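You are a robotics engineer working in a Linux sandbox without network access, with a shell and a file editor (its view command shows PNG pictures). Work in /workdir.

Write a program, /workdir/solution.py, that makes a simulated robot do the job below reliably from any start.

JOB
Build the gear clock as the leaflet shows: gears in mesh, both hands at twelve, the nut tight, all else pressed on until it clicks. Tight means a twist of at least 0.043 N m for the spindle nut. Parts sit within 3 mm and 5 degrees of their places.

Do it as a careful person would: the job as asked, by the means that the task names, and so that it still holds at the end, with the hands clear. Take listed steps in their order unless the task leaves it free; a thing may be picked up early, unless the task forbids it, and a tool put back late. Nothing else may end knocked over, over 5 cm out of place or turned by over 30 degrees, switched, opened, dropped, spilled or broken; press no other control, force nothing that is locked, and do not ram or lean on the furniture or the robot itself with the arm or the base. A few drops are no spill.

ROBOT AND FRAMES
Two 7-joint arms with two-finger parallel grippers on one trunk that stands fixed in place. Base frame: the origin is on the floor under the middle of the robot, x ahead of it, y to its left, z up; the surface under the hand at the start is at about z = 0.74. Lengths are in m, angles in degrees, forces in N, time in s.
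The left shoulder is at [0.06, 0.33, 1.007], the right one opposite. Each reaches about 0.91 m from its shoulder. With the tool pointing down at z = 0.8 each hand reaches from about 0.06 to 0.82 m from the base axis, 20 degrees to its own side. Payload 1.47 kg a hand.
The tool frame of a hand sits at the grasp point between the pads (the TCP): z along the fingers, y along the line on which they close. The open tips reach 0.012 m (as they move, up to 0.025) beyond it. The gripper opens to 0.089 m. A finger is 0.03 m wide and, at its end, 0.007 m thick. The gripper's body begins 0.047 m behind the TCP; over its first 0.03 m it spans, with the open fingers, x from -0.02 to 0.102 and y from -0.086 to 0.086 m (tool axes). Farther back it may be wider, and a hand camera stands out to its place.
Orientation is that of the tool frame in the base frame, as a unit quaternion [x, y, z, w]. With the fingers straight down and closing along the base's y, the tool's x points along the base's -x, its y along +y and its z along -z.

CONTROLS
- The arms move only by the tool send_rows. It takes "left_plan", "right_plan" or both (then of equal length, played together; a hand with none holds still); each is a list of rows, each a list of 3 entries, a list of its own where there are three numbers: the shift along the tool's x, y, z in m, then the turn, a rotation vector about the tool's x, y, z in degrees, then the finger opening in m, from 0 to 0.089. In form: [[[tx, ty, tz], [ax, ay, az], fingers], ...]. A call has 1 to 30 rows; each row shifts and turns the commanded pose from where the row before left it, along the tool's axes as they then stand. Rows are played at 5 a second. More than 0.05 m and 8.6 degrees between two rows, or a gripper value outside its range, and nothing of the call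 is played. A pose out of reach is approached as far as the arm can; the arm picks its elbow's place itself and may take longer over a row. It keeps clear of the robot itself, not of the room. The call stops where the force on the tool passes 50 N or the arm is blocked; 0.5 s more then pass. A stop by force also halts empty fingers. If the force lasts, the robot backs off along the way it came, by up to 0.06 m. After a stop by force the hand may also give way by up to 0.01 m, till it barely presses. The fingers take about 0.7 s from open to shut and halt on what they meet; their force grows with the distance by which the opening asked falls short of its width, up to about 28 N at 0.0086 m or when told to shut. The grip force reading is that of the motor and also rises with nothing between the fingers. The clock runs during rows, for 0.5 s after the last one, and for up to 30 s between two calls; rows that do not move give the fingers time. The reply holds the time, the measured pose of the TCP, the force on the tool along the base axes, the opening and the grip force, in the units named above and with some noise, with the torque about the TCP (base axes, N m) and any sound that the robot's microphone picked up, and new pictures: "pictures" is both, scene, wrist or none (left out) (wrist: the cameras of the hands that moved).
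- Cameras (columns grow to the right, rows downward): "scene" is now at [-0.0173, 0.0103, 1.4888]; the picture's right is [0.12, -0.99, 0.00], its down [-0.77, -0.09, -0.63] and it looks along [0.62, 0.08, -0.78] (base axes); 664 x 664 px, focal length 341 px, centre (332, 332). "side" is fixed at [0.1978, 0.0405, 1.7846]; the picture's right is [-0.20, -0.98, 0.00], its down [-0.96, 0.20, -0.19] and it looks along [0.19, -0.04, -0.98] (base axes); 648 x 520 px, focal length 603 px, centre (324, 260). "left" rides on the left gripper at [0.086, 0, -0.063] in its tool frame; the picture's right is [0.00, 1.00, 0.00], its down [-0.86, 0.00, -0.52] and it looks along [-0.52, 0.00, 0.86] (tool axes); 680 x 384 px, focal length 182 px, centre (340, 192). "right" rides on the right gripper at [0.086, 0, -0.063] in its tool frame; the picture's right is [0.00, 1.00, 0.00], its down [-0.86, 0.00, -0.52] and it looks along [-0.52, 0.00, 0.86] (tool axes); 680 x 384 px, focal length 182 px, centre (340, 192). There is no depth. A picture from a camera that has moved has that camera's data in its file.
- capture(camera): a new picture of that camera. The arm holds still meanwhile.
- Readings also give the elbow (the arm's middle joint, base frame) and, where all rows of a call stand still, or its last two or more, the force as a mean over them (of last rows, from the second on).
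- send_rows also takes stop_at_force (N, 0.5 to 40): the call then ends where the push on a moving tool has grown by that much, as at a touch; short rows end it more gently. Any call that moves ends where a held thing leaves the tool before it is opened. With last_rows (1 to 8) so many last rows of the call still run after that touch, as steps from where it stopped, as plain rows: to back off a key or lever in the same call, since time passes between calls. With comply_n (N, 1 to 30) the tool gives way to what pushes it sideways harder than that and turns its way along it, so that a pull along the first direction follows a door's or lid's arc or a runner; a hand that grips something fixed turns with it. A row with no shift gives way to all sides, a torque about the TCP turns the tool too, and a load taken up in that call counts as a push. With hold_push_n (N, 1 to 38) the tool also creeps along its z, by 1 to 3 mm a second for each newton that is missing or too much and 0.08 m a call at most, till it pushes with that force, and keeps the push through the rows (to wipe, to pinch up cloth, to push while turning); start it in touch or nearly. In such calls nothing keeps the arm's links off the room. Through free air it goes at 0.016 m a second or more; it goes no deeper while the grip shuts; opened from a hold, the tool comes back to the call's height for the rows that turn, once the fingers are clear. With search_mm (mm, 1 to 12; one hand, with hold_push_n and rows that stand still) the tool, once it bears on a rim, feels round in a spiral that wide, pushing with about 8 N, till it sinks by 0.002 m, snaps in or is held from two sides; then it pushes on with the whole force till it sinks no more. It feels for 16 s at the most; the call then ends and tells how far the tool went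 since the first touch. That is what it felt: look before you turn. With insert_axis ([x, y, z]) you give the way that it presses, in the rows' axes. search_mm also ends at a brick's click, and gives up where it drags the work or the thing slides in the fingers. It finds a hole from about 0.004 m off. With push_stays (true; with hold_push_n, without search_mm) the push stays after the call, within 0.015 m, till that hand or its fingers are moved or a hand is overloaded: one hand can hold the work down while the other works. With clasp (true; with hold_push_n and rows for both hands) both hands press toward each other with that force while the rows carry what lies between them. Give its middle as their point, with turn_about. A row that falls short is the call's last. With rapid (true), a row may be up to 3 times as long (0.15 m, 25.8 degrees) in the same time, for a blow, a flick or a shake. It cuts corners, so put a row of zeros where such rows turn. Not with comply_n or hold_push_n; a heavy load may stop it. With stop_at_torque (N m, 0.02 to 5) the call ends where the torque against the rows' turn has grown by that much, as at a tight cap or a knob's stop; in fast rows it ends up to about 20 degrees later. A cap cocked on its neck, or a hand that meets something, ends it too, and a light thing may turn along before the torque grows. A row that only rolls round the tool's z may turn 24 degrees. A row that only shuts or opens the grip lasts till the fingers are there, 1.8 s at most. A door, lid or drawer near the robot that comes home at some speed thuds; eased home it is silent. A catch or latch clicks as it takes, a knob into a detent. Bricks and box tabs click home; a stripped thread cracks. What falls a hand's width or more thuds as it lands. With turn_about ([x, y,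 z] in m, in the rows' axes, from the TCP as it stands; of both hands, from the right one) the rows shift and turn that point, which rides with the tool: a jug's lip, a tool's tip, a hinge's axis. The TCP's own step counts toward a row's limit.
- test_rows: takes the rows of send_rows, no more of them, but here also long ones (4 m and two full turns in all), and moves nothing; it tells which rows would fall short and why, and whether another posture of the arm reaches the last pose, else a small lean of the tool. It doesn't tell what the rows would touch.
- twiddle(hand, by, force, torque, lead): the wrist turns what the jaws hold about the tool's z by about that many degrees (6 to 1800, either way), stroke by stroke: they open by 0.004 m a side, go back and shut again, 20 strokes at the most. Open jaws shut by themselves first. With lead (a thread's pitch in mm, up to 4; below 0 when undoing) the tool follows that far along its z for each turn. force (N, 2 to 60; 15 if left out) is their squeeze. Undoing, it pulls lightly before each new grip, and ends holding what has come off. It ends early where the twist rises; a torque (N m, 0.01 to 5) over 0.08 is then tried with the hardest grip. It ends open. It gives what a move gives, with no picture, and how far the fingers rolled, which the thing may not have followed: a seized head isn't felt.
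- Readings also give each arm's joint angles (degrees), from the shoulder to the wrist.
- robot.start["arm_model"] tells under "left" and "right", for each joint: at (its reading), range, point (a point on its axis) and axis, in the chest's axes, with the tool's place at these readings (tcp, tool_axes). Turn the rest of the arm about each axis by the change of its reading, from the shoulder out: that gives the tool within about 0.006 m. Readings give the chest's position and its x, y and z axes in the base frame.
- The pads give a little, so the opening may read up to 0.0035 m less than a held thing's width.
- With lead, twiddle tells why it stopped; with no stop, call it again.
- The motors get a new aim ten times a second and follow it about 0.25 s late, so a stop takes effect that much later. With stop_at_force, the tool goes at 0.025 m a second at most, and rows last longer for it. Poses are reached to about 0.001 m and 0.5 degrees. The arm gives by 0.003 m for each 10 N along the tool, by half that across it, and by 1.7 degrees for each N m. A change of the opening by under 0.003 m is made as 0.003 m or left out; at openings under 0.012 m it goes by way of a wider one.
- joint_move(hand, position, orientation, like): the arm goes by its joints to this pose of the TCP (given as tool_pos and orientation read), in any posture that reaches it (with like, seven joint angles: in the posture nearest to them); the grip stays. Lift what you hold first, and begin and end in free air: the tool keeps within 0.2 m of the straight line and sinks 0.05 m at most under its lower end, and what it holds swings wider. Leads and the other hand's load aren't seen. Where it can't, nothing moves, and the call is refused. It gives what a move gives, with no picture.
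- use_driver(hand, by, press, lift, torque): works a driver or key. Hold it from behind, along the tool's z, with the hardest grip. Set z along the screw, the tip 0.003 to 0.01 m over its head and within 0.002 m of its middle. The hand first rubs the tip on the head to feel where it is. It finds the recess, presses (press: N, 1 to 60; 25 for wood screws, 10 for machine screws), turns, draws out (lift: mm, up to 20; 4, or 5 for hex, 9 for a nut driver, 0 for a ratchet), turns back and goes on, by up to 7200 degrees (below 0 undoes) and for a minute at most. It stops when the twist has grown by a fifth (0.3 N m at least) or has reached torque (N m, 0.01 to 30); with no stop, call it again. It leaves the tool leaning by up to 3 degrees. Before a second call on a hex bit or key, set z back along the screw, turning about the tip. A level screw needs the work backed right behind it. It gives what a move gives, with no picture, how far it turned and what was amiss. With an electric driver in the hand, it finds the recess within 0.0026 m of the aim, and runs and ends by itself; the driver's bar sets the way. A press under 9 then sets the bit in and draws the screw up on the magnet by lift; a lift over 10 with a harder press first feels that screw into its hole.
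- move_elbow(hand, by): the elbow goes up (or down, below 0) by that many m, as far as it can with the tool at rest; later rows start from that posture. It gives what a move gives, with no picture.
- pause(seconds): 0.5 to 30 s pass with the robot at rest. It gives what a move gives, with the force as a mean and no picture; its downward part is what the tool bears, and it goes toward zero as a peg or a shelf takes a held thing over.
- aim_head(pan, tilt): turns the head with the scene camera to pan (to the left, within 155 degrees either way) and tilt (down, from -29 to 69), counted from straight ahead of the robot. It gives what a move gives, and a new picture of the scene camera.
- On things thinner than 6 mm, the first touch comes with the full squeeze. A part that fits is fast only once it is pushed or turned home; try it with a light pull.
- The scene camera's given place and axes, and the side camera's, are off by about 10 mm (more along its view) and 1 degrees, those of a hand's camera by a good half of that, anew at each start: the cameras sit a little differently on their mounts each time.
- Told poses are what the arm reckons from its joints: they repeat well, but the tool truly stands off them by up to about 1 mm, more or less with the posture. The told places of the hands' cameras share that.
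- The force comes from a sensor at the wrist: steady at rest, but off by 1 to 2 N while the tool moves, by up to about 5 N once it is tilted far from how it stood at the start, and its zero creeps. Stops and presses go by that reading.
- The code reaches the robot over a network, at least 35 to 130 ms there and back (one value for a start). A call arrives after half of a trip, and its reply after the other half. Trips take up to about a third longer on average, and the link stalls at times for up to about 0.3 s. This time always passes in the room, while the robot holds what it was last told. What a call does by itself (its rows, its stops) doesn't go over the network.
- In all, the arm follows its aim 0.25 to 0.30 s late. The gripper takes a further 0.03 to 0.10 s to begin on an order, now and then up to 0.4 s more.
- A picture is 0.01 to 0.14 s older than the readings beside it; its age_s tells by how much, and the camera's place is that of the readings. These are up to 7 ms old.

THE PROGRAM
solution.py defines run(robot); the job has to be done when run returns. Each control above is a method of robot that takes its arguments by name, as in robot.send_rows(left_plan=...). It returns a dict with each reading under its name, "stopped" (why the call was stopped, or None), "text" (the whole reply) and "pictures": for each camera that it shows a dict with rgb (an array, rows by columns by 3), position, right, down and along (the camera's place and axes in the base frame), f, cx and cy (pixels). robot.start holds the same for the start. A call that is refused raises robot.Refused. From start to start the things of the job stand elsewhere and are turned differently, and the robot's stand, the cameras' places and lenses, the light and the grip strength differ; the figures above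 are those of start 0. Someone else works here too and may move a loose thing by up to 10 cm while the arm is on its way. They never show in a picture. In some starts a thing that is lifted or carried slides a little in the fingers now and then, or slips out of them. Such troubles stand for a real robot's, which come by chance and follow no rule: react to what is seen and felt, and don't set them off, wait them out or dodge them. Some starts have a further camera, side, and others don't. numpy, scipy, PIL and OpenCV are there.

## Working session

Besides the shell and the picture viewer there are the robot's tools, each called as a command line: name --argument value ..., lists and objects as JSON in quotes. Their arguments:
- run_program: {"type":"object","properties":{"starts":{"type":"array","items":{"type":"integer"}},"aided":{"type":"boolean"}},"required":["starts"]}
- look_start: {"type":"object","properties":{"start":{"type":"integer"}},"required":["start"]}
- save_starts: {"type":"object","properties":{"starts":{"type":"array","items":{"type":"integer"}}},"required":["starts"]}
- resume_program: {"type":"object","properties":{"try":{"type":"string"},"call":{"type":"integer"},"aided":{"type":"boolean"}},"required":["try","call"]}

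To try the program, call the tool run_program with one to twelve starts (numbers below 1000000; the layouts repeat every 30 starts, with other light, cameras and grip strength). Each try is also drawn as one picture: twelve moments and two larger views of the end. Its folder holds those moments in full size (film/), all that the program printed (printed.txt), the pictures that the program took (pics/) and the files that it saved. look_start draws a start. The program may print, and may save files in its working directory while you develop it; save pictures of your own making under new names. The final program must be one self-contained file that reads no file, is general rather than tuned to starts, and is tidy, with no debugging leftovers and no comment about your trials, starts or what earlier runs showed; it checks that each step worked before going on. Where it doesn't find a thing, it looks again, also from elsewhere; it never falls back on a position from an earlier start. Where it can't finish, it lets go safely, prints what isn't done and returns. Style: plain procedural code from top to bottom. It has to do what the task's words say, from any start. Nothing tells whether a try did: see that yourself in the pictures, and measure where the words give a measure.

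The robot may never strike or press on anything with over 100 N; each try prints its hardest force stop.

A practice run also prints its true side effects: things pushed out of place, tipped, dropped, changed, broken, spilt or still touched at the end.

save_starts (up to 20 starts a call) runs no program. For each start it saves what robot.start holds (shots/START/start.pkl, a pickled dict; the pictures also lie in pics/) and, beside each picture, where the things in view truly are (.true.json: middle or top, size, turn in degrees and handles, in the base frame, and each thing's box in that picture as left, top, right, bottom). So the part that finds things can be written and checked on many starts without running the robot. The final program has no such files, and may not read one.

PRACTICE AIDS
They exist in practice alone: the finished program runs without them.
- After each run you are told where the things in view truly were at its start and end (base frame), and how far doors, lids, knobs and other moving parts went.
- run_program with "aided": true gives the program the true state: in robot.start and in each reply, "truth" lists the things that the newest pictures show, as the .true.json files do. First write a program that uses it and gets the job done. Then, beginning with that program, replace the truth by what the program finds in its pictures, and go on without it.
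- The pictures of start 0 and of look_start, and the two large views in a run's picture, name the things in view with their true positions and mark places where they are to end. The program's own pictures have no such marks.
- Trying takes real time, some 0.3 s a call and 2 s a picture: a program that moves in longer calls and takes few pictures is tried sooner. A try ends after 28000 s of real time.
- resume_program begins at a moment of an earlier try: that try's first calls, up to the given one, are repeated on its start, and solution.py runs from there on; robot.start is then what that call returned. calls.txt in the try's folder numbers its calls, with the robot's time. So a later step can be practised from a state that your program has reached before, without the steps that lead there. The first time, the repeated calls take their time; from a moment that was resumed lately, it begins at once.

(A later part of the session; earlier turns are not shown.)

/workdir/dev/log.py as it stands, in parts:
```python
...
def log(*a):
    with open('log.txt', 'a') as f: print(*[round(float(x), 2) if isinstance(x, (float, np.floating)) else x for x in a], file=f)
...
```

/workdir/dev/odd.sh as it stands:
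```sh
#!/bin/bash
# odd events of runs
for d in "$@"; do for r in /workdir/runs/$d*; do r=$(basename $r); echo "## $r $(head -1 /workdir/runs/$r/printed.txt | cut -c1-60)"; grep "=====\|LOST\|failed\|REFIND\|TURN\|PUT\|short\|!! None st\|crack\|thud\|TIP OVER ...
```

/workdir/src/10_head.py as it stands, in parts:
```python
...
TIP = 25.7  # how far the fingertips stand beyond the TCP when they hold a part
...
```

```bash
cd /workdir && dev/odd.sh 024
```

```text
## 024_start11 Not done: pearl, hour hand, minute hand, nut, cream rose, pi
===== pearl call 355
PUT DOWN [ 480.6  -196.96  745.3 ] -46.41
PUT DOWN [ 459.6  -213.54  745.3 ] -47.03
===== pearl call 449
GRASP failed
PUT DOWN [624.21  76.38 760.25] 49.9
TIP OVER [624.57  76.72 760.09] 98.65 [ 0.46  0.39 -0.4 ] [ 0.05 -0.   -0.03] [-146.9, -45.6, 143.6, 106.4, 105.1, 87.5, -140.8] [
PUT DOWN [624.55  76.51 760.01] 147.76
TIP OVER [624.47  76.47 760.22] 98.63 [ 0.01 -0.02  0.52] [ 0.15 -0.09  0.11] [-145.5, -40.1, 146.1, 106.7, 96.4, 75.1, -135.9] [ 
PUT DOWN [624.33  76.56 760.2 ] 148.67
TIP OVER [624.69  76.59 760.07] 98.65 [ 0.47  0.59 -0.21] [ 0.26 -0.14 -0.08] [-145.6, -40.2, 146.1, 106.6, 96.6, 75.1, -135.7] [ 
PUT DOWN [624.32  76.4  760.06] -211.74
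TIP OVER [624.43  76.32 760.1 ] 98.62 [ 0.22  0.53 -0.23] [-0.03 -0.11 -0.2 ] [-145.0, -40.6, 145.3, 106.5, 96.7, 75.7, -135.6] [ 
TIP OVER [624.36  76.56 760.22] 98.63 [-0.1   0.19  0.39] [-0.07 -0.03 -0.02] [-144.6, -40.8, 144.7, 106.4, 96.9, 76.2, -135.6] [ 
PUT DOWN [624.42  76.44 760.02] 148.42
TIP OVER [624.61  76.53 760.02] 98.64 [0.35 0.25 0.21] [0.24 0.16 0.07] [-143.8, -41.1, 143.8, 106.6, 97.7, 76.5, -135.8] [ 259.9 
PUT DOWN [624.37  76.55 760.14] 148.2
PUT DOWN [624.36  76.5  760.1 ] 148.42
TIP OVER [624.26  76.63 760.02] 98.64 [ 0.3  -0.41 -0.23] [-0.01 -0.24  0.22] [-144.9, -40.5, 145.3, 106.5, 96.7, 75.6, -135.9] [ 
PUT DOWN [624.65  76.63 760.12] 57.98
PUT DOWN [624.4   76.47 760.04] 147.71
GRASP failed
GRASP failed
GRASP failed
GRASP failed
GRASP failed
GRASP failed
PUT DOWN [624.98  76.47 759.78] 147.83
## 024_start13 Not done: nut, cream rose, pink rose, brown rose, teal rose
===== silver gear call 67
PUT DOWN [509.07 173.87 744.9 ] 43.79
===== cap call 177
PUT DOWN [574.51  61.35 759.53] 38.79
PUT DOWN [574.51  61.35 759.53] 35.75
PUT DOWN [574.51  61.35 759.53] 34.69
PUT DOWN [514.85 167.39 744.7 ] 37.81
===== cap call 268
GRASP failed
GRASP failed
PUT DOWN [576.12   5.07 759.58] -246.88
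TIP OVER [576.16   4.89 759.85] -91.16 [ 0.19 -0.51 -0.12] [-0.    0.09  0.07] [-37.5, 60.7, 64.8, 114.1, 26.2, 22.1, -108.4] [ 30
GRASP failed
TIP OVER [575.97   5.09 759.83] -91.14 [ 0.34  0.18 -0.28] [-0.05 -0.24 -0.04] [-37.1, 60.2, 64.5, 114.0, 26.9, 22.0, -108.8] [ 30
GRASP failed
GRASP failed
   !! None stopped in row 2 (right hand): the held thing left the tool; the commanded pose is now the measured one
   go short right [553.52   8.82 832.58] [554.4   9.8 835.8] [ 0.   -0.38 -0.01] [5.5, 38.6, 36.6, 93.0, -26.6, 57.1, -131.2]
GRASP failed
GRASP failed
TIP OVER [575.97   4.99 759.76] -91.15 [-0.26 -0.03 -0.14] [-0.02 -0.13  0.07] [-37.1, 59.9, 64.4, 114.1, 27.8, 22.2, -109.4] [ 30
PUT DOWN [575.96   5.13 759.92] -143.79
PUT DOWN [576.05   5.11 759.84] -233.99
PUT DOWN [575.8    5.17 759.83] -144.41
PUT DOWN [575.98   5.03 759.72] -143.22
TIP OVER [576.29   5.02 759.84] -91.16 [-0.05  0.54  0.08] [ 0.02 -0.02  0.18] [-37.0, 60.1, 64.4, 113.9, 27.5, 22.2, -109.1] [ 30
===== cap call 586
PUT DOWN [576.11   4.88 760.2 ] -233.01
PUT DOWN [576.14   6.59 759.67] -144.01
TIP OVER [576.37   6.42 759.88] -91.09 [-0.13 -0.1   0.15] [-0.26  0.24 -0.21] [-37.7, 61.3, 65.2, 114.3, 25.1, 21.4, -107.9] [ 30
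===== cap call 677
TIP OVER [576.38   6.12 760.04] -91.11 [ 0.38 -0.03 -0.02] [-0.14  0.22 -0.21] [-44.1, 75.5, 70.1, 114.1, 17.2, 21.9, -109.7] [ 30
===== pearl call 739
PUT DOWN [576.17   6.51 759.85] -23.43
PUT DOWN [576.17   6.51 759.85] -34.44
PUT DOWN [576.17   6.51 759.85] -49.9
PUT DOWN [576.17   6.51 759.85] -50.57
   !! None stopped in row 2 (left hand): the held thing left the tool; the commanded pose is now the measured one
   go short left [551.22  -9.36 832.55] [552.7 -11.1 837.8] [ 0.46 -0.18  0.11] [6.0, 37.9, 35.8, 93.5, -25.3, 56.5, -101.6]
GRASP failed
GRASP failed
PUT DOWN [574.9   62.83 759.65] -37.17
TIP OVER [574.81  62.82 760.28] 96.56 [0.04 0.08 0.21] [-0.03  0.07  0.1 ] [-47.9, 56.6, 66.0, 120.9, 33.3, 22.0, -115.0] [ 268.1 
===== pearl call 929
TIP OVER [576.58   6.22 759.81] -91.11 [-0.41  0.54  0.3 ] [-0.05 -0.01 -0.38] [-40.3, 66.7, 67.9, 114.9, 10.7, 19.8, -97.8] [ 301
GRASP failed
GRASP failed
PUT DOWN [576.1    6.5  760.08] -296.84
TIP OVER [576.07   6.16 759.86] -91.09 [-0.09 -0.13  0.34] [-0.16 -0.31 -0.06] [-30.4, 51.0, 56.7, 112.1, 46.5, 27.9, -121.3] [ 29
GRASP failed
PUT DOWN [577.98   9.36 760.2 ] -51.77
PUT DOWN [576.13   6.38 759.9 ] -232.43
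GRASP failed
PUT DOWN [578.19   8.22 759.81] -129.03
GRASP failed
PUT DOWN [578.31   7.97 759.59] -71.87
GRASP failed
PUT DOWN [578.17   7.95 759.93] -143.54
GRASP failed
PUT DOWN [578.39   7.97 759.71] -67.83
GRASP failed
===== pearl call 1347
PUT DOWN [579.14 -28.64 760.3 ] 2.13
GRASP failed
PUT DOWN [573.45 -29.62 760.2 ] -83.68
===== pearl call 1548
PUT DOWN [577.1   64.5  759.66] 146.54
TIP OVER [577.5   64.42 760.17] 96.77 [0.05 0.2  0.15] [-0.11 -0.23 -0.1 ] [-45.4, 53.0, 63.3, 119.7, 40.4, 24.5, -119.4] [ 268.1 
TIP OVER [577.53  64.46 760.25] 96.77 [0.24 0.16 0.57] [-0.01  0.19 -0.16] [-50.8, 63.7, 66.3, 119.1, 41.0, 26.4, -127.1] [ 268.9 
PUT DOWN [577.55  64.6  760.43] 148.41
TIP OVER [577.55  64.52 760.19] 96.78 [-0.47  0.02 -0.09] [ 0.12  0.11 -0.06] [-46.6, 54.7, 64.5, 120.2, 38.0, 23.3, -118.2] [ 268
TIP OVER [577.45  64.51 760.18] 96.77 [ 0.63 -0.49  0.14] [-0.12 -0.01 -0.11] [-45.4, 53.1, 63.3, 119.6, 40.6, 24.5, -119.6] [ 268
PUT DOWN [577.36  64.38 760.17] 146.63
TIP OVER [577.43  64.52 760.06] 96.77 [ 0.39 -0.07  0.05] [-0.1   0.24 -0.01] [-46.3, 54.4, 64.2, 119.9, 38.6, 23.7, -118.5] [ 267
PUT DOWN [577.72  64.57 760.38] -124.33
PUT DOWN [577.46  64.53 760.12] 145.76
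===== hour hand call 1797
TURN on pin 4.31
===== minute hand call 1858
TURN on pin 3.12
===== nut call 1911
   go short right [607.66  37.5  816.8 ] [606.5  38.2 813.9] [ 0.16  0.15 -0.  ] [14.4, 51.1, 30.2, 72.8, -26.0, 63.1, -126.8]
   go short right [608.11  37.26 817.5 ] [607.2  37.5 814.5] [-0.07  0.11  0.  ] [14.2, 50.9, 30.3, 73.1, -25.9, 62.7, -127.0]
   go short right [604.73  35.96 817.9 ] [604.4  36.6 814.8] [0.   0.08 0.  ] [13.9, 50.2, 30.4, 74.4, -25.9, 62.2, -126.7]
PUT DOWN [ 628.39 -359.09  744.8 ] -41.93
   !! None stopped in row 22 (right hand): the held thing left the tool; the commanded pose is now the measured one
   go short right [ 629.19 -360.27  832.47] [ 627.2 -330.   833. ] [ 0.17 -0.19 -2.78] [-20.6, 29.3, 23.6, 103.1, -15.1, 50.7, -13
GRASP failed
GRASP failed
GRASP failed
GRASP failed
GRASP failed
GRASP failed
GRASP failed
GRASP failed
GRASP failed
GRASP failed
GRASP failed
GRASP failed
GRASP failed
GRASP failed
GRASP failed
GRASP failed
GRASP failed
GRASP failed
GRASP failed
GRASP failed
GRASP failed
GRASP failed
GRASP failed
## 024_start24 Not done: pink rose, brown rose, teal rose
   !! None stopped in row 6 (right hand): the arm was blocked; the commanded pose is now the measured one
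   go short right [ 330. -268.  979.] [ 333.6 -261.9  978.3] [ 0.11 -0.03  0.  ] [35.3, -40.8, -17.5, 148.3, -12.0, 71.6, -127.2]
   !! None stopped (right hand): the arm was blocked (forearm on something outside); the commanded pose is now the measured one
===== pearl call 559
PUT DOWN [ 508.42 -115.21  744.9 ] -35.06
===== hour hand call 655
PUT DOWN [ 508.33 -174.02  744.8 ] -18.64
TURN on pin 11.72
===== minute hand call 724
PUT DOWN [ 512.9  -169.94  744.9 ] -19.34
TURN on pin -1.8
===== nut call 792
PUT DOWN [597.12 -78.07 744.8 ] -23.43
   !! None stopped in row 14 (left hand): the torque grew by the amount asked; the commanded pose is now the measured one
   !! None stopped in row 3 (left hand): the torque grew by the amount asked; the commanded pose is now the measured one
   !! None stopped in row 3 (left hand): the torque grew by the amount asked; the commanded pose is now the measured one
===== cream rose call 1041
PUT DOWN [ 506.59 -171.33  745.2 ] -18.89
===== pink rose call 1139
GRASP failed
PUT DOWN [ 530.65 -149.18  745.3 ] -75.05
   go short left [735.62  17.41 833.46] [689.3 -19.2 832.7] [-0.23 -0.02  2.55] [24.1, 73.4, 23.7, 24.5, -23.0, 84.1, -139.6]
   go short left [735.62  17.41 833.46] [691.4 -15.8 832.5] [-0.23 -0.02  2.55] [23.9, 73.5, 23.5, 24.3, -22.7, 84.1, -140.0]
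   go short left [735.62  17.41 833.46] [693.2 -12.9 832.4] [-0.23 -0.02  2.09] [24.0, 74.3, 23.3, 22.7, -22.6, 84.8, -140.1]
PUT DOWN [ 530.49 -148.2   746.52] -3.44
   go short left [736.1   19.48 832.99] [693.9 -12.9 833. ] [-0.11 -0.12  1.04] [24.4, 74.7, 22.3, 21.8, -21.7, 85.0, -140.1]
   go short left [736.1   19.48 832.99] [694.7 -11.2 832.7] [-0.11 -0.12  1.04] [24.1, 74.5, 22.2, 22.2, -21.6, 84.8, -140.3]
   go short left [736.1   19.48 832.99] [697.6  -7.8 832.7] [0.34 0.03 0.69] [23.6, 74.4, 21.9, 22.5, -20.9, 84.4, -140.4]
PUT DOWN [ 530.28 -149.54  746.2 ] 3.44
   go short left [736.91  20.15 832.57] [691.  -16.6 831.3] [0.11 0.12 3.62] [24.7, 71.8, 16.9, 27.0, -16.1, 82.3, -142.8]
   go short left [736.91  20.15 832.57] [694.8 -11.9 832.1] [0.23 0.02 2.93] [25.5, 75.0, 15.9, 20.8, -15.3, 84.9, -143.5]
   go short left [736.91  20.15 832.57] [695.9  -9.1 831.7] [0.11 0.01 2.93] [25.6, 75.8, 15.5, 19.1, -14.9, 85.6, -143.9]
PUT DOWN [ 531.69 -152.65  746.4 ] -6.65
   go short left [737.15  20.18 832.81] [690.9 -17.4 832.4] [-0.22 -0.13  1.99] [25.7, 73.1, 15.2, 24.2, -14.8, 83.5, -140.6]
   go short left [737.15  20.18 832.81] [692.7 -14.2 832. ] [-0.23 -0.02  1.99] [25.5, 73.5, 15.0, 23.5, -14.6, 83.8, -141.0]
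   go short left [737.15  20.18 832.81] [694.5 -12.2 832. ] [-0.1  -0.12  1.42] [25.5, 73.8, 14.6, 22.9, -14.2, 84.0, -140.9]
PUT DOWN [ 532.26 -155.11  746.5 ] 0.24
   go short left [736.91  20.33 832.64] [690.6 -17.7 831.9] [0.22 0.13 2.11] [25.7, 76.6, 20.9, 18.1, -20.1, 86.4, -140.5]
   go short left [736.91  20.33 832.64] [693.8 -12.5 831.9] [0.1  0.12 2.11] [24.4, 73.5, 19.0, 24.0, -18.2, 83.8, -140.6]
   go short left [736.91  20.33 832.64] [697.1  -9.  832.1] [ 0.35 -0.09  1.43] [24.5, 74.5, 18.4, 21.9, -17.6, 84.4, -140.7]
PUT DOWN [ 531.4  -157.08  746.2 ] 0.07
   go short left [737.34  20.42 832.79] [691.2 -17.  833.5] [0.   0.   1.56] [26.0, 75.1, 16.5, 20.4, -16.0, 85.3, -140.4]
   go short left [737.34  20.42 832.79] [695.1 -11.6 832.7] [ 0.01 -0.11  1.67] [25.2, 74.0, 16.1, 22.5, -15.6, 84.2, -140.9]
   go short left [737.34  20.42 832.79] [695.7  -9.8 832.8] [ 0.01 -0.11  1.67] [25.3, 74.8, 16.0, 20.9, -15.5, 84.9, -141.2]
PUT DOWN [ 531.46 -159.3   746.26] 0.94
   go short left [737.    20.01 832.79] [692.4 -18.7 832.7] [ 0.25 -0.33  1.78] [26.8, 72.5, 9.4, 24.9, -9.1, 82.5, -142.6]
   go short left [737.    20.01 832.79] [696.4 -12.6 832.6] [ 0.26 -0.44  1.78] [26.4, 72.5, 8.4, 24.9, -8.0, 82.3, -143.3]
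   go short left [737.    20.01 832.79] [697.6 -10.5 832.6] [ 0.26 -0.44  1.78] [26.4, 73.0, 8.3, 23.9, -7.9, 82.8, -143.6]
PUT DOWN [ 531.98 -162.86  746.32] -0.24
GRASP failed
PUT DOWN [644.77 203.29 760.76] 52.64
GRASP failed
   go short left [734.65  17.69 833.63] [721.2  43.9 832.7] [ -0.22  -0.13 -10.48] [23.1, 74.2, 1.9, 21.4, -2.0, 84.4, -136.5]
   go short left [734.65  17.69 833.63] [720.6  42.7 832.8] [-0.22 -0.13 -9.9 ] [23.2, 74.5, 1.9, 20.8, -2.0, 84.7, -137.0]
   go short left [734.65  17.69 833.63] [720.3  41.5 832.4] [-0.11 -0.12 -9.2 ] [23.3, 74.2, 2.0, 21.5, -2.1, 84.3, -137.6]
PUT DOWN [646.11 202.51 761.78] 83.73
GRASP failed
GRASP failed
PUT DOWN [643.68 201.69 761.05] 7.76
GRASP failed
   go short left [735.08  17.87 833.82] [721.   43.3 832.8] [-0.01  0.11 -0.07] [21.8, 74.2, 8.9, 21.7, -8.6, 84.4, -145.6]
   go short left [735.08  17.87 833.82] [721.   42.6 833.1] [ 0.11  0.01 -0.07] [21.8, 73.9, 8.9, 22.1, -8.6, 84.2, -145.5]
   go short left [735.08  17.87 833.82] [720.9  41.6 833. ] [ 0.11  0.01 -0.07] [21.8, 73.8, 8.9, 22.4, -8.5, 84.0, -145.4]
PUT DOWN [644.23 199.91 761.68] 9.45
   go short left [735.01  17.77 833.68] [721.3  43.8 833.4] [ 0.    0.   -0.07] [21.8, 74.3, 8.9, 21.3, -8.7, 84.6, -145.7]
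   go short left [735.01  17.77 833.68] [720.9  42.8 833.4] [ 0.01 -0.11 -0.07] [22.0, 75.1, 8.8, 19.8, -8.6, 85.2, -145.7]
   go short left [735.01  17.77 833.68] [720.9  41.7 833. ] [ 0.01 -0.11 -0.07] [21.9, 74.0, 8.7, 21.9, -8.5, 84.2, -145.5]
PUT DOWN [644.89 198.02 761.48] 9.29
   go short left [735.23  17.78 834.01] [722.1  43.7 833.7] [ 0.02 -0.23 -0.42] [21.2, 73.6, 11.3, 22.9, -11.0, 83.8, -144.8]
   go short left [735.23  17.78 834.01] [721.3  42.5 833.9] [ 0.02 -0.23 -0.3 ] [21.2, 73.4, 11.4, 23.2, -11.1, 83.7, -144.7]
   go short left [735.23  17.78 834.01] [721.4  41.7 834.6] [ 0.03 -0.34 -0.42] [21.7, 75.2, 11.4, 19.6, -11.2, 85.3, -144.9]
PUT DOWN [644.76 196.36 761.5 ] 10.13
   go short left [735.12  17.87 833.81] [721.   43.4 833.6] [0.22 0.13 0.51] [20.6, 74.9, 15.7, 20.6, -15.0, 85.2, -145.2]
   go short left [735.12  17.87 833.81] [721.1  42.  834. ] [0.34 0.03 0.51] [20.6, 74.7, 15.7, 21.1, -14.9, 84.9, -145.1]
   go short left [735.12  17.87 833.81] [721.1  42.  834.1] [0.34 0.03 0.51] [20.6, 74.7, 15.7, 21.0, -14.9, 84.9, -145.1]
PUT DOWN [645.96 195.56 761.5 ] 7.08
   go short left [735.13  17.67 833.78] [721.2  43.8 834. ] [ 0.    0.   -0.08] [21.1, 74.9, 13.1, 20.5, -12.7, 85.2, -145.0]
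   go short left [735.13  17.67 833.78] [721.1  43.1 833.9] [ 0.11  0.01 -0.08] [21.1, 74.4, 13.1, 21.3, -12.6, 84.7, -144.9]
   go short left [735.13  17.67 833.78] [720.2  41.2 833. ] [ 0.11  0.01 -0.08] [21.6, 75.4, 12.0, 19.5, -11.6, 85.4, -145.1]
PUT DOWN [645.37 193.97 761.58] 7.92
   go short left [734.67  17.7  833.75] [719.9  42.2 833.4] [-0.13  0.22  0.38] [22.1, 72.6, 6.6, 24.5, -6.3, 83.3, -146.3]
   go short left [734.67  17.7  833.75] [719.9  41.3 833.5] [-0.01  0.11  0.38] [22.2, 72.7, 6.6, 24.3, -6.3, 83.3, -146.3]
   go short left [734.67  17.7  833.75] [719.9  40.5 833.6] [0.   0.   0.38] [22.3, 72.9, 6.6, 23.9, -6.3, 83.4, -146.2]
PUT DOWN [646.8  192.75 761.6 ] 6.84
   go short left [735.48  17.71 833.74] [721.3  44.7 833.1] [-0.01  0.11  0.27] [22.4, 72.3, 4.2, 25.0, -4.1, 82.9, -146.9]
   go short left [735.48  17.71 833.74] [721.3  43.8 833.3] [0.   0.   0.27] [22.5, 72.3, 4.3, 24.9, -4.1, 82.9, -146.8]
   go short left [735.48  17.71 833.74] [720.2  41.6 833.5] [0.   0.   0.27] [22.7, 72.6, 4.2, 24.3, -4.1, 83.1, -146.7]
PUT DOWN [646.67 191.03 761.76] 6.68
## 024_start3 The clock is built.
===== copper gear call 98
GRASP failed
   !! None stopped in row 5 (left hand): the held thing left the tool; the commanded pose is now the measured one
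LOST 0.0 [451.9 250.8 833. ]
===== minute hand call 581
TURN on pin -3.21
===== nut call 635
   !! None stopped in row 4 (right hand): the torque grew by the amount asked; the commanded pose is now the measured one
## 024_start7 The clock is built.
===== hour hand call 468
TURN on pin 10.7
===== minute hand call 524
PUT DOWN [ 460.68 -201.97  744.5 ] -19.45
TURN on pin 9.2
===== nut call 591
PUT DOWN [ 478.88 -198.02  744.7 ] -31.94
   !! None stopped in row 5 (left hand): the torque grew by the amount asked; the commanded pose is now the measured one
===== pink rose call 891
GRASP failed
GRASP failed
## 024_start8 Not done: pearl, pearl, pearl, pearl, hour hand, minute hand
===== pearl call 310
   go short left [ 403.8  -247.47  833.1 ] [ 403.7 -211.8  832.7] [-0.11  0.23 -0.11] [45.2, 42.9, 17.4, 79.5, -13.5, 59.9, -114.8
   go short left [ 403.8  -247.47  833.1 ] [ 403.4 -211.7  832.5] [-0.11  0.23 -0.11] [45.1, 42.8, 17.4, 79.6, -13.5, 59.8, -114.9
   go short left [ 403.8  -247.47  833.1 ] [ 403.4 -211.7  832.5] [-0.11  0.23 -0.11] [45.1, 42.8, 17.4, 79.6, -13.5, 59.8, -114.9
   go short left [ 403.67 -248.59  833.1 ] [ 403.4 -211.7  832.5] [-0.12  0.23  3.59] [45.1, 42.8, 17.4, 79.6, -13.5, 59.8, -114.9
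   go short left [ 403.67 -248.59  833.1 ] [ 403.4 -211.7  832.5] [-0.12  0.23  3.59] [45.1, 42.8, 17.4, 79.6, -13.5, 59.8, -114.9
   go short left [ 403.67 -248.59  833.1 ] [ 403.4 -211.7  832.5] [-0.12  0.23  3.59] [45.1, 42.8, 17.4, 79.6, -13.5, 59.8, -114.9
GRASP failed
   go short left [ 403.47 -247.77  833.1 ] [ 403.9 -212.2  832.7] [ 0.   -0.11 -0.23] [45.7, 42.6, 16.7, 79.8, -13.2, 59.4, -114.9
   go short left [ 403.47 -247.77  833.1 ] [ 403.6 -212.1  832.6] [ 0.   -0.11 -0.23] [45.6, 42.6, 16.8, 79.9, -13.2, 59.3, -114.9
   go short left [ 403.47 -247.77  833.1 ] [ 403.6 -212.1  832.6] [ 0.   -0.11 -0.23] [45.6, 42.6, 16.8, 79.9, -13.2, 59.3, -114.9
   go short left [ 403.6 -248.3  833.1] [ 403.6 -212.1  832.6] [ -0.04  -0.11 -39.51] [45.6, 42.6, 16.8, 79.9, -13.2, 59.3, -114.9
   go short left [ 403.6 -248.3  833.1] [ 403.6 -212.1  832.6] [ -0.04  -0.11 -39.51] [45.6, 42.6, 16.8, 79.9, -13.2, 59.3, -114.9
   go short left [ 403.6 -248.3  833.1] [ 403.6 -212.1  832.6] [ -0.04  -0.11 -39.51] [45.6, 42.6, 16.8, 79.9, -13.2, 59.3, -114.9
GRASP failed
   go short left [ 403.63 -248.06  833.48] [ 430.2 -237.5  834.2] [ 0.06 -0.1  13.55] [51.4, 50.3, 9.2, 64.9, -7.9, 65.2, -74.2]
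   go short left [ 403.63 -248.06  833.48] [ 430.6 -237.4  833.7] [ 0.06 -0.1  13.7 ] [51.4, 50.4, 9.2, 64.8, -7.9, 65.2, -74.3]
   go short left [ 403.63 -248.06  833.48] [ 430.6 -237.4  833.7] [ 0.06 -0.1  13.7 ] [51.4, 50.4, 9.2, 64.8, -7.9, 65.2, -74.3]
GRASP failed
   go short left [ 403.68 -248.25  833.38] [ 430.2 -238.3  833.2] [ 0.    0.   -2.11] [49.4, 51.0, 12.8, 64.3, -10.9, 65.8, -100.1
   go short left [ 403.68 -248.25  833.38] [ 430.6 -238.1  833.3] [ 0.    0.   -2.22] [49.3, 51.1, 12.8, 64.3, -10.9, 65.8, -100.1
   go short left [ 403.68 -248.25  833.38] [ 430.6 -238.1  833.2] [ 0.    0.   -2.22] [49.3, 51.1, 12.8, 64.3, -10.9, 65.8, -100.1
GRASP failed
   go short left [ 403.49 -248.43  833.16] [ 427.6 -238.5  833.1] [  0.07   0.22 -18.59] [45.5, 51.9, 19.7, 64.3, -16.6, 66.6, -12
   go short left [ 403.49 -248.43  833.16] [ 428.5 -238.5  833.1] [  0.07   0.22 -18.82] [45.5, 52.0, 19.6, 64.1, -16.6, 66.7, -12
   go short left [ 403.49 -248.43  833.16] [ 428.5 -238.5  833.1] [  0.07   0.22 -18.82] [45.5, 52.0, 19.6, 64.1, -16.6, 66.7, -12
GRASP failed
   go short left [ 403.6  -248.3   833.36] [ 431.2 -237.   833. ] [ 0.25  0.05 19.61] [53.0, 50.1, 6.3, 65.2, -5.4, 64.7, -66.5]
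   go short left [ 403.6  -248.3   833.36] [ 431.  -237.2  832.8] [ 0.25  0.05 19.72] [53.0, 50.1, 6.3, 65.3, -5.4, 64.7, -66.6]
   go short left [ 403.6  -248.3   833.36] [ 431.  -237.2  832.8] [ 0.25  0.05 19.72] [53.0, 50.1, 6.3, 65.3, -5.4, 64.7, -66.6]
GRASP failed
   go short left [ 403.68 -248.41  833.39] [ 429.9 -237.6  833.7] [-0.13  0.1  -2.34] [48.5, 51.0, 14.2, 64.5, -12.0, 66.0, -99.4]
   go short left [ 403.68 -248.41  833.39] [ 430.4 -237.4  833.5] [-0.13  0.1  -2.34] [48.5, 51.1, 14.2, 64.4, -11.9, 66.0, -99.4]
   go short left [ 403.68 -248.41  833.39] [ 430.4 -237.4  833.5] [-0.13  0.1  -2.34] [48.5, 51.1, 14.2, 64.4, -11.9, 66.0, -99.4]
GRASP failed
   go short left [ 403.68 -248.12  833.38] [ 429.5 -238.   833.1] [  0.18  -0.19 -20.85] [45.5, 51.5, 19.3, 65.0, -16.4, 65.8, -13
   go short left [ 403.68 -248.12  833.38] [ 429.6 -238.   833.1] [  0.18  -0.19 -20.97] [45.5, 51.5, 19.3, 65.0, -16.4, 65.8, -13
   go short left [ 403.68 -248.12  833.38] [ 429.6 -238.   833. ] [  0.18  -0.19 -20.97] [45.5, 51.5, 19.3, 65.0, -16.4, 65.8, -13
GRASP failed
   go short left [ 403.85 -248.08  833.25] [ 431.6 -236.6  832.8] [ 0.    0.   17.95] [51.7, 50.4, 8.4, 64.9, -7.2, 65.2, -68.1]
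   go short left [ 403.85 -248.08  833.25] [ 431.3 -236.6  833. ] [ 0.07 -0.09 18.05] [51.8, 50.4, 8.4, 65.0, -7.2, 65.2, -68.1]
   go short left [ 403.85 -248.08  833.25] [ 431.3 -236.6  833. ] [ 0.07 -0.09 18.05] [51.8, 50.4, 8.4, 65.0, -7.2, 65.2, -68.1]
GRASP failed
   go short left [ 403.61 -248.46  833.38] [ 430.4 -237.9  833.3] [-0.01  0.11 -3.58] [48.6, 51.0, 13.9, 64.6, -11.8, 65.7, -102.3
   go short left [ 403.61 -248.46  833.38] [ 430.7 -237.9  833.3] [-0.01  0.11 -3.58] [48.6, 51.0, 13.9, 64.5, -11.7, 65.7, -102.3
   go short left [ 403.61 -248.46  833.38] [ 430.7 -237.9  833.2] [-0.01  0.11 -3.58] [48.6, 51.0, 13.9, 64.5, -11.7, 65.7, -102.3
GRASP failed
   go short left [ 403.68 -248.21  833.35] [ 429.9 -237.8  833.1] [ -0.01  -0.36 -21.33] [44.7, 51.6, 20.7, 65.1, -17.8, 65.9, -13
   go short left [ 403.68 -248.21  833.35] [ 429.8 -237.8  832.8] [ -0.01  -0.36 -21.33] [44.7, 51.7, 20.7, 65.1, -17.8, 65.9, -13
   go short left [ 403.68 -248.21  833.35] [ 429.8 -237.8  832.8] [ -0.01  -0.36 -21.33] [44.7, 51.7, 20.7, 65.1, -17.8, 65.9, -13
GRASP failed
   go short left [ 403.34 -248.34  833.49] [ 431.2 -237.4  834.1] [-0.2  -0.12 15.56] [52.2, 50.7, 7.9, 64.1, -6.7, 65.9, -72.9]
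   go short left [ 403.34 -248.34  833.49] [ 431.3 -237.4  834.1] [-0.2  -0.12 15.67] [52.1, 50.7, 7.9, 64.1, -6.7, 65.9, -73.0]
   go short left [ 403.34 -248.34  833.49] [ 431.3 -237.4  834.1] [-0.2  -0.12 15.67] [52.1, 50.7, 7.9, 64.1, -6.7, 65.9, -73.0]
GRASP failed
   go short left [ 403.67 -248.23  833.44] [ 430.2 -237.6  833.4] [ 0.23 -0.11 -6.3 ] [47.6, 51.0, 15.6, 65.0, -13.3, 65.5, -105.9
   go short left [ 403.67 -248.23  833.44] [ 430.4 -237.5  833.5] [ 0.23 -0.11 -6.3 ] [47.6, 51.0, 15.6, 65.0, -13.3, 65.5, -105.8
   go short left [ 403.67 -248.23  833.44] [ 430.4 -237.5  833.5] [ 0.23 -0.11 -6.3 ] [47.6, 51.0, 15.6, 65.0, -13.3, 65.5, -105.8
GRASP failed
   go short left [ 403.67 -248.24  833.41] [ 428.5 -238.3  833.6] [ -0.11   0.04 -20.75] [45.6, 51.7, 19.6, 64.5, -16.8, 66.5, -13
   go short left [ 403.67 -248.24  833.41] [ 428.7 -238.2  833.4] [ -0.22   0.08 -20.86] [45.6, 51.8, 19.5, 64.4, -16.8, 66.5, -13
   go short left [ 403.67 -248.24  833.41] [ 428.7 -238.2  833.4] [ -0.22   0.08 -20.86] [45.6, 51.8, 19.5, 64.4, -16.8, 66.5, -13
GRASP failed
   go short left [ 403.77 -248.16  833.32] [ 430.9 -237.4  833.6] [ 0.2   0.12 14.45] [51.2, 50.4, 9.4, 65.0, -8.0, 65.0, -72.1]
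   go short left [ 403.77 -248.16  833.32] [ 430.9 -237.3  833.2] [ 0.1   0.06 14.45] [51.1, 50.4, 9.5, 65.0, -8.0, 65.1, -72.2]
   go short left [ 403.77 -248.16  833.32] [ 430.9 -237.3  833.2] [ 0.1   0.06 14.45] [51.1, 50.4, 9.5, 65.0, -8.0, 65.1, -72.2]
GRASP failed
   go short left [ 403.56 -248.12  833.08] [ 430.3 -237.8  833.3] [ 0.22  0.13 -5.76] [48.0, 51.0, 14.9, 64.8, -12.4, 65.6, -105.8
   go short left [ 403.56 -248.12  833.08] [ 430.6 -237.6  833.2] [ 0.22  0.24 -5.87] [48.0, 51.0, 14.9, 64.8, -12.4, 65.6, -105.8
   go short left [ 403.56 -248.12  833.08] [ 430.6 -237.6  833.2] [ 0.22  0.24 -5.87] [48.0, 51.0, 14.9, 64.8, -12.4, 65.6, -105.8
GRASP failed
   go short left [ 403.51 -248.3   833.42] [ 429.7 -237.8  833.8] [ -0.22  -0.29 -21.34] [44.8, 51.8, 20.8, 64.7, -18.1, 66.4, -13
   go short left [ 403.51 -248.3   833.42] [ 429.7 -237.8  833.5] [ -0.22  -0.29 -21.46] [44.8, 51.8, 20.8, 64.7, -18.1, 66.4, -13
   go short left [ 403.51 -248.3   833.42] [ 429.8 -237.8  833.5] [ -0.22  -0.29 -21.46] [44.8, 51.8, 20.8, 64.7, -18.1, 66.4, -13
GRASP failed
   go short left [ 403.7  -248.28  833.2 ] [ 430.9 -237.9  832.7] [-0.06  0.1  13.55] [51.7, 50.6, 8.6, 64.6, -7.3, 65.3, -74.6]
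   go short left [ 403.7  -248.28  833.2 ] [ 431.1 -237.8  832.6] [-0.06  0.1  13.59] [51.7, 50.6, 8.7, 64.5, -7.3, 65.3, -74.6]
   go short left [ 403.7  -248.28  833.2 ] [ 431.1 -237.8  832.6] [-0.06  0.1  13.59] [51.7, 50.6, 8.7, 64.5, -7.3, 65.3, -74.6]
GRASP failed
   go short left [ 403.65 -248.18  833.22] [ 429.7 -237.5  833.8] [ 0.09  0.24 -3.98] [47.7, 51.0, 15.4, 64.8, -12.8, 65.7, -102.4
   go short left [ 403.65 -248.18  833.22] [ 430.2 -237.3  833.7] [ 0.09  0.24 -4.09] [47.7, 51.0, 15.4, 64.7, -12.8, 65.8, -102.4
   go short left [ 403.65 -248.18  833.22] [ 430.2 -237.3  833.7] [ 0.09  0.24 -4.09] [47.7, 51.0, 15.4, 64.7, -12.8, 65.8, -102.4
GRASP failed
   go short left [ 403.65 -248.24  833.44] [ 429.8 -237.8  833.3] [ -0.25  -0.04 -20.22] [45.8, 51.7, 19.1, 64.4, -16.5, 66.4, -13
   go short left [ 403.65 -248.24  833.44] [ 429.7 -237.8  833.3] [ -0.25  -0.04 -20.22] [45.8, 51.7, 19.1, 64.4, -16.5, 66.4, -13
   go short left [ 403.65 -248.24  833.44] [ 429.7 -237.8  833.3] [ -0.25  -0.04 -20.22] [45.8, 51.7, 19.1, 64.4, -16.5, 66.4, -13
GRASP failed
   go short left [ 403.72 -248.24  833.34] [ 430.8 -237.4  833.9] [-0.13  0.19 17.65] [51.6, 50.4, 8.7, 64.7, -7.2, 65.3, -66.7]
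   go short left [ 403.72 -248.24  833.34] [ 430.8 -237.5  833.8] [-0.13  0.19 17.75] [51.6, 50.5, 8.7, 64.7, -7.2, 65.3, -66.8]
   go short left [ 403.72 -248.24  833.34] [ 430.8 -237.5  833.8] [-0.13  0.19 17.75] [51.6, 50.5, 8.7, 64.7, -7.2, 65.3, -66.8]
GRASP failed
   go short left [ 403.65 -248.48  833.37] [ 430.  -237.9  833. ] [ 0.   0.  -4.3] [47.0, 51.3, 16.7, 64.6, -14.2, 65.9, -102.4]
   go short left [ 403.65 -248.48  833.37] [ 429.9 -237.9  833.1] [ 0.11  0.01 -4.42] [47.0, 51.3, 16.7, 64.6, -14.2, 65.9, -102.4
   go short left [ 403.65 -248.48  833.37] [ 429.9 -237.9  833.1] [ 0.11  0.01 -4.42] [47.0, 51.3, 16.7, 64.6, -14.2, 65.9, -102.4
GRASP failed
   go short left [ 403.66 -248.38  833.26] [ 429.4 -238.2  833.3] [ -0.08  -0.22 -21.09] [43.5, 52.3, 23.1, 64.6, -19.8, 66.6, -13
   go short left [ 403.66 -248.38  833.26] [ 429.6 -238.1  833.3] [ -0.08  -0.22 -21.22] [43.5, 52.3, 23.0, 64.6, -19.8, 66.6, -13
   go short left [ 403.66 -248.38  833.26] [ 429.6 -238.1  833.3] [ -0.08  -0.22 -21.22] [43.5, 52.3, 23.0, 64.6, -19.8, 66.6, -13
GRASP failed
   go short left [ 403.51 -248.34  833.6 ] [ 431.  -237.4  833.5] [-0.22  0.14 14.66] [50.6, 50.8, 10.4, 64.4, -8.6, 65.6, -73.2]
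   go short left [ 403.51 -248.34  833.6 ] [ 430.3 -237.4  833.4] [-0.12  0.2  14.19] [50.6, 50.6, 10.4, 64.7, -8.5, 65.5, -72.7]
   go short left [ 403.51 -248.34  833.6 ] [ 430.4 -237.3  833.3] [-0.22  0.14 14.19] [50.6, 50.6, 10.4, 64.7, -8.5, 65.5, -72.7]
GRASP failed
```

```bash
cd /workdir && cat > dev/odd.sh <<'E'
#!/bin/bash
# odd events of runs, at most 6 lines a step
for d in "$@"; do for r in /workdir/runs/$d*; do r=$(basename $r); echo "## $r $(head -1 /workdir/runs/$r/printed.txt | cut -c1-60)"; grep "=====\|LOST\|failed\|REFIND\|TURN\|PUT\|short\|!! None st\|crack\|thud\|TIP OVER\|TEST DROP\|Error" /workdir/runs/$r/log.txt | grep -v "torque grew" | sed -e 's/; the commanded.*//' -e 's/None stopped//' | awk -v M=${M:-5} '/=====/{if(n>M)print "   ... "n; h=$0; n=0; next}{if(h!=""){print h; h=""} n++; if(n<=M)print}END{if(n>M)print "   ... "n}' | cut -c1-${W:-80}; done; done
E
grep -n "plaque\|=====" runs/024_start13/log.txt | awk '/=====/{print; next} {k=int($4/3)" "int($5/3); if(k!=p)print; p=k}' | cut -c1-100 | head -70
```

```text
11:  plaque [601.15 -22.37 757.25 272.78] 97 87 222 177.62
46:  plaque [601.73 -20.51 755.37 271.77] 52 72 180 117.03
50:  plaque [599.81 -21.53 755.53 271.84] 71 74 220 150.78
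54:  plaque [599.53 -21.79 756.74 271.76] 111 51 147 106.64
58:  plaque [602.62 -20.94 756.71 271.77] 101 85 153 153.8
62:  plaque [604.42 -21.69 756.2  271.83] 81 82 175 141.29
70:===== brass gear call 43
82:  plaque [601.38 -24.06 757.85 272.16] 87 70 140 135.51
87:  plaque [601.57 -23.98 757.63 272.13] 109 64 169 161.17
90:===== silver gear call 67
122:===== copper gear call 108
144:===== black gear call 145
156:  plaque [602.17 -24.01 757.19 272.27] 85 15 191 126.99
162:  plaque [602.25 -23.89 757.23 272.31] 81 2 183 109.77
165:===== cap call 177
237:===== cap call 268
337:  plaque [601.28 -24.02 757.34 272.22] 92 0 201 135.05
351:  plaque [601.25 -23.56 757.58 272.2 ] 87 0 200 135.61
487:  plaque [601.26 -24.05 757.8  272.15] 61 3 134 84.29
492:  plaque [601.47 -23.93 757.9  272.09] 90 2 169 120.17
496:===== cap call 586
553:===== cap call 677
587:===== pearl call 739
771:===== pearl call 929
1207:===== pearl call 1347
1346:===== pearl call 1548
1577:===== hour hand call 1797
1616:  plaque [603.27 -20.86 757.36 271.07] 101 0 190 127.74
1618:===== minute hand call 1858
1631:  plaque [603.22 -21.22 757.41 271.1 ] 81 1 182 119.91
1636:  plaque [603.37 -20.98 757.45 271.1 ] 96 0 190 126.29
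1642:  plaque [603.21 -21.17 757.5  271.09] 100 0 189 127.44
1649:  plaque [603.3  -20.64 757.37 271.1 ] 98 1 191 127.89
1651:===== nut call 1911
```

View /workdir/runs/024_start13/film.png

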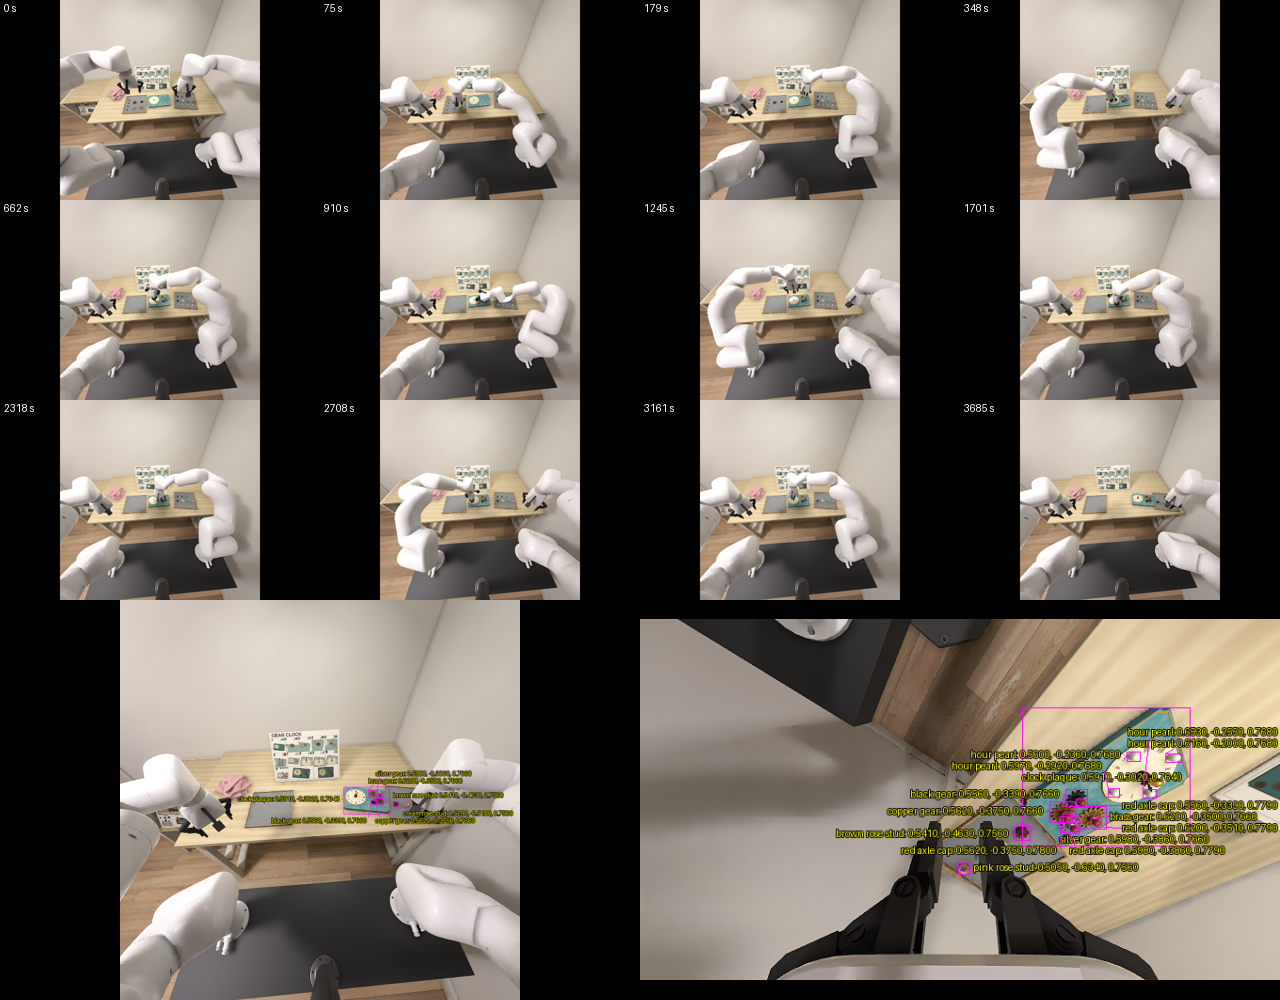

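```bash
cd /workdir && sed -n '1651,1725p' runs/024_start13/log.txt | grep -v "rejected\|^  at" | cut -c1-140
```

```text
===== nut call 1911
  survey (0, -270) right 
  [pic 1913 right]
   spotted [ 628.79 -359.02  744.67   -0.  ] 0.67 0
  [pic 1915 right]
   spotted [ 628.44 -359.14  744.67   -0.  ] 0.6 0
  felt 0.13 yaw -41.93 shift 0
  grip 13.6 [  0.07   0.6  -27.8   41.94] [ 628.39 -359.09  744.8 ]
  [pic 1925 right]
  plaque [603.4  -20.7  757.29 271.08] 82 0 188 129.25
  held [ -0.13   0.42 -27.8   41.94] change [-0.19 -0.18 -0.   -0.  ] score 0.57
  sunk 1.29 foot 28.71 xy err [-0.5   0.11]
  sunk 1.39 foot 28.61 xy err [-0.5   0.11]
  sunk -0.61 foot 30.61 xy err [1.59 0.33]
  sunk 0.09 foot 29.91 xy err [-0.7  1. ]
  sunk -0.61 foot 30.61 xy err [ 0.38 -0.6 ]
  sunk -0.91 foot 30.91 xy err [1.4  1.12]
  sunk -0.81 foot 30.81 xy err [ 1.28 -0.6 ]
  [pic 1959 right]
  plaque [602.6  -19.48 757.16 271.34] 81 0 191 129.87
  held [ -0.92   0.43 -27.8   41.94] change [-0.79  0.01 -0.   -0.  ] score 0.74
  sunk 1.26 foot 28.74 xy err [-0.13  0.12]
  sunk 1.06 foot 28.94 xy err [-1.48  0.48]
  sunk 1.16 foot 28.84 xy err [1.34 0.48]
   go short right [607.66  37.5  816.8 ] [606.5  38.2 813.9] [ 0.16  0.15 -0.  ] [14.4, 51.1, 30.2, 72.8, -26.0, 63.1, -126.8]
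  sunk 0.96 foot 29.04 xy err [-0.69  2.47]
  sunk 0.86 foot 29.14 xy err [-0.46 -0.62]
  sunk 0.96 foot 29.04 xy err [0.9  1.74]
  sunk 0.56 foot 29.44 xy err [ 0.14 -0.56]
  [pic 1995 right]
  plaque [602.66 -19.86 757.47 271.54] 31 1 186 96.69
  held [ -1.39   0.35 -27.8   41.94] change [-0.47 -0.08  0.   -0.  ] score 0.72
  sunk 0.97 foot 29.03 xy err [0.14 0.18]
  sunk 0.87 foot 29.13 xy err [-1.88  0.27]
  sunk 0.77 foot 29.23 xy err [1.66 0.95]
   go short right [608.11  37.26 817.5 ] [607.2  37.5 814.5] [-0.07  0.11  0.  ] [14.2, 50.9, 30.3, 73.1, -25.9, 62.7, -127.0]
  sunk 0.47 foot 29.53 xy err [-0.57  2.12]
  sunk 0.37 foot 29.63 xy err [-1.06 -0.85]
   go short right [604.73  35.96 817.9 ] [604.4  36.6 814.8] [0.   0.08 0.  ] [13.9, 50.2, 30.4, 74.4, -25.9, 62.2, -126.7]
  sunk 0.17 foot 29.83 xy err [0.59 2.54]
  sunk 0.17 foot 29.83 xy err [ 1.07 -1.03]
PUT DOWN [ 628.39 -359.09  744.8 ] -41.93
   !! None stopped in row 22 (right hand): the held thing left the tool; the commanded pose is now the measured one
   go short right [ 629.19 -360.27  832.47] [ 627.2 -330.   833. ] [ 0.17 -0.19 -2.78] [-20.6, 29.3, 23.6, 103.1, -15.1, 50.7, -130.9]
  [pic 2042 right]
  plaque [602.66 -19.86 757.47 271.54] 0 0 0 0.0
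   spotted [ 642.56 -359.2   744.77    0.  ] 0.16 72
   spotted [ 625.81 -340.38  744.77  201.69] 0.14 62
   spotted [ 621.06 -331.88  744.77    0.  ] 0.1 0
   spotted [ 612.54 -345.35  744.77  240.71] 0.25 62
   spotted [ 603.89 -372.72  744.77    0.  ] 0.09 72
   spotted [ 661.03 -436.09  744.77   36.85] 0.06 62
   spotted [ 576.81 -289.71  744.77  126.99] 0.05 62
   spotted [ 700.49 -223.54  744.77   65.3 ] 0.06 62
   spotted [ 603.22 -338.24  744.77    0.  ] 0.12 0
   spotted [ 622.29 -341.05  744.77  -19.23] 0.18 62
   spotted [ 636.2  -350.62  744.77   46.38] 0.16 62
   spotted [ 609.59 -361.06  744.77   95.15] 0.17 62
   spotted [ 612.54 -345.39  744.77  240.66] 0.23 62
  [pic 2046 right]
   identify [ 619.7  -350.72  749.77  260.22] -0.09 62 [-0.17 -0.2  -0.11 -0.09]
  [pic 2050 right]
   identify [ 623.37 -337.92  738.77  -34.82] 0.29 62 [0.21 0.16 0.29 0.26]
  felt 39.33 yaw -35.81 shift 10.5
GRASP failed
  [pic 2057 right]
```

```bash
cd /workdir && sed -n '165,275p' runs/024_start13/log.txt | grep -v "rejected\|^  at\|plaque" | cut -c1-120
```

```text
===== cap call 177
  survey (0, 270) left 
  [pic 180 left]
   spotted [639.23 327.69 744.53   0.  ] 0.8 0
   spotted [592.98 327.68 744.53   0.  ] 0.74 0
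   spotted [546.94 327.61 744.53   0.  ] 0.74 0
   spotted [500.89 327.56 744.53   0.  ] 0.75 0
  [pic 182 left]
   spotted [638.64 327.47 744.53   0.  ] 0.64 0
   spotted [592.51 327.46 744.53   0.  ] 0.67 0
   spotted [546.56 327.4  744.53   0.  ] 0.64 0
  felt 0.07 yaw 38.75 shift 0
  grip 12.7 [  0.41   0.6  -27.9  -38.9 ] [638.61 327.45 744.6 ]
PUT DOWN [574.51  61.35 759.53] 38.79
  survey (0, 270) left 
  [pic 195 left]
   spotted [592.73 327.32 744.53   0.  ] 0.76 0
   spotted [546.7  327.22 744.53   0.  ] 0.75 0
   spotted [500.72 327.13 744.53   0.  ] 0.74 0
  [pic 197 left]
   spotted [593.02 327.36 744.53   0.  ] 0.68 0
   spotted [546.88 327.39 744.53   0.  ] 0.68 0
   spotted [500.89 327.25 744.53   0.  ] 0.66 0
  felt 0.07 yaw 35.72 shift 0
  grip 12.7 [  0.02   0.6  -28.   -35.75] [592.98 327.33 744.6 ]
PUT DOWN [574.51  61.35 759.53] 35.75
  survey (0, 270) left 
  [pic 209 left]
   spotted [546.85 327.52 744.53   0.  ] 0.76 0
   spotted [500.72 327.46 744.53   0.  ] 0.74 0
  [pic 211 left]
   spotted [546.93 327.25 744.53   0.  ] 0.67 0
   spotted [500.8  327.3  744.53   0.  ] 0.65 0
  felt 0.07 yaw 34.68 shift 0
  grip 12.7 [ -0.    0.6 -28.  -34.8] [546.9  327.22 744.6 ]
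PUT DOWN [574.51  61.35 759.53] 34.69
  survey (0, 270) left 
  [pic 223 left]
   spotted [500.66 327.16 744.53   0.  ] 0.75 0
  [pic 225 left]
   spotted [500.93 327.46 744.53   0.  ] 0.67 0
  felt 0.17 yaw 37.67 shift 0
  grip 12.7 [  0.22   0.6  -28.4  -37.81] [500.85 327.39 744.7 ]
PUT DOWN [514.85 167.39 744.7 ] 37.81
  survey (0, 270) left 
  [pic 238 left]
   spotted [515.46 166.56 744.53   0.  ] 0.58 0
  [pic 241 right]
   spotted [515.08 166.73 744.53  -0.  ] 0.66 0
  felt 0.37 yaw -0.49 shift 0
  grip 12.7 [  0.96   0.6  -28.3    0.23] [514.86 166.74 744.9 ]
  [pic 251 right]
  held [  1.29   0.45 -28.3    0.23] change [ 0.33 -0.15 -0.    0.  ] score 0.75
  sunk 5.11 foot 15.19 xy err [ 0.39 -0.14]
  [pic 257 right]
  touch: foot 16.66 gap 0.0 False
   !! snap None
  pressed [-0.8 -1.   7.9] foot 15.26 True
===== cap call 268
  survey (0, 270) left 
  [pic 272 left]
  survey (0, -270) right 
  [pic 275 right]
  survey (0, 60) left 
  [pic 278 left]
   spotted [584.91  65.05 760.01  -0.  ] 0.45 0
  elbow right moved [ 0.4  0.2 -0.1] lean 91.22 69.74 [-42.3, -42.6, 21.9, 148.3, 15.4, 72.8, -155.4] [-36.1, -41.0, 17.
  [pic 282 right]
   spotted [593.01  57.09 760.01  -0.  ] 0.42 0
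  felt 10.19 yaw -30.01 shift 0
GRASP failed
  survey (0, 60) left 
  [pic 289 left]
   spotted [585.21  66.12 760.01  -0.  ] 0.45 0
  [pic 292 right]
   spotted [593.58  57.43 760.01  -0.  ] 0.39 0
  felt 34.69 yaw -85.02 shift 0
GRASP failed
  [pic 298 right]
   spotted [583.9   58.72 759.58 185.31] 0.26 62
   spotted [582.2   57.98 759.58  -0.  ] 0.33 72
  [pic 302 right]
   identify [577.35  60.75 764.58 210.17] 0.35 62 [0.31 0.31 0.29 0.35]
  felt 0.62 yaw 17.06 shift 0
  grip 12.7 [ -0.35   0.6  -27.7  193.37] [577.36  60.74 760.2 ]
PUT DOWN [576.12   5.07 759.58] -246.88
  [pic 317 right]
```

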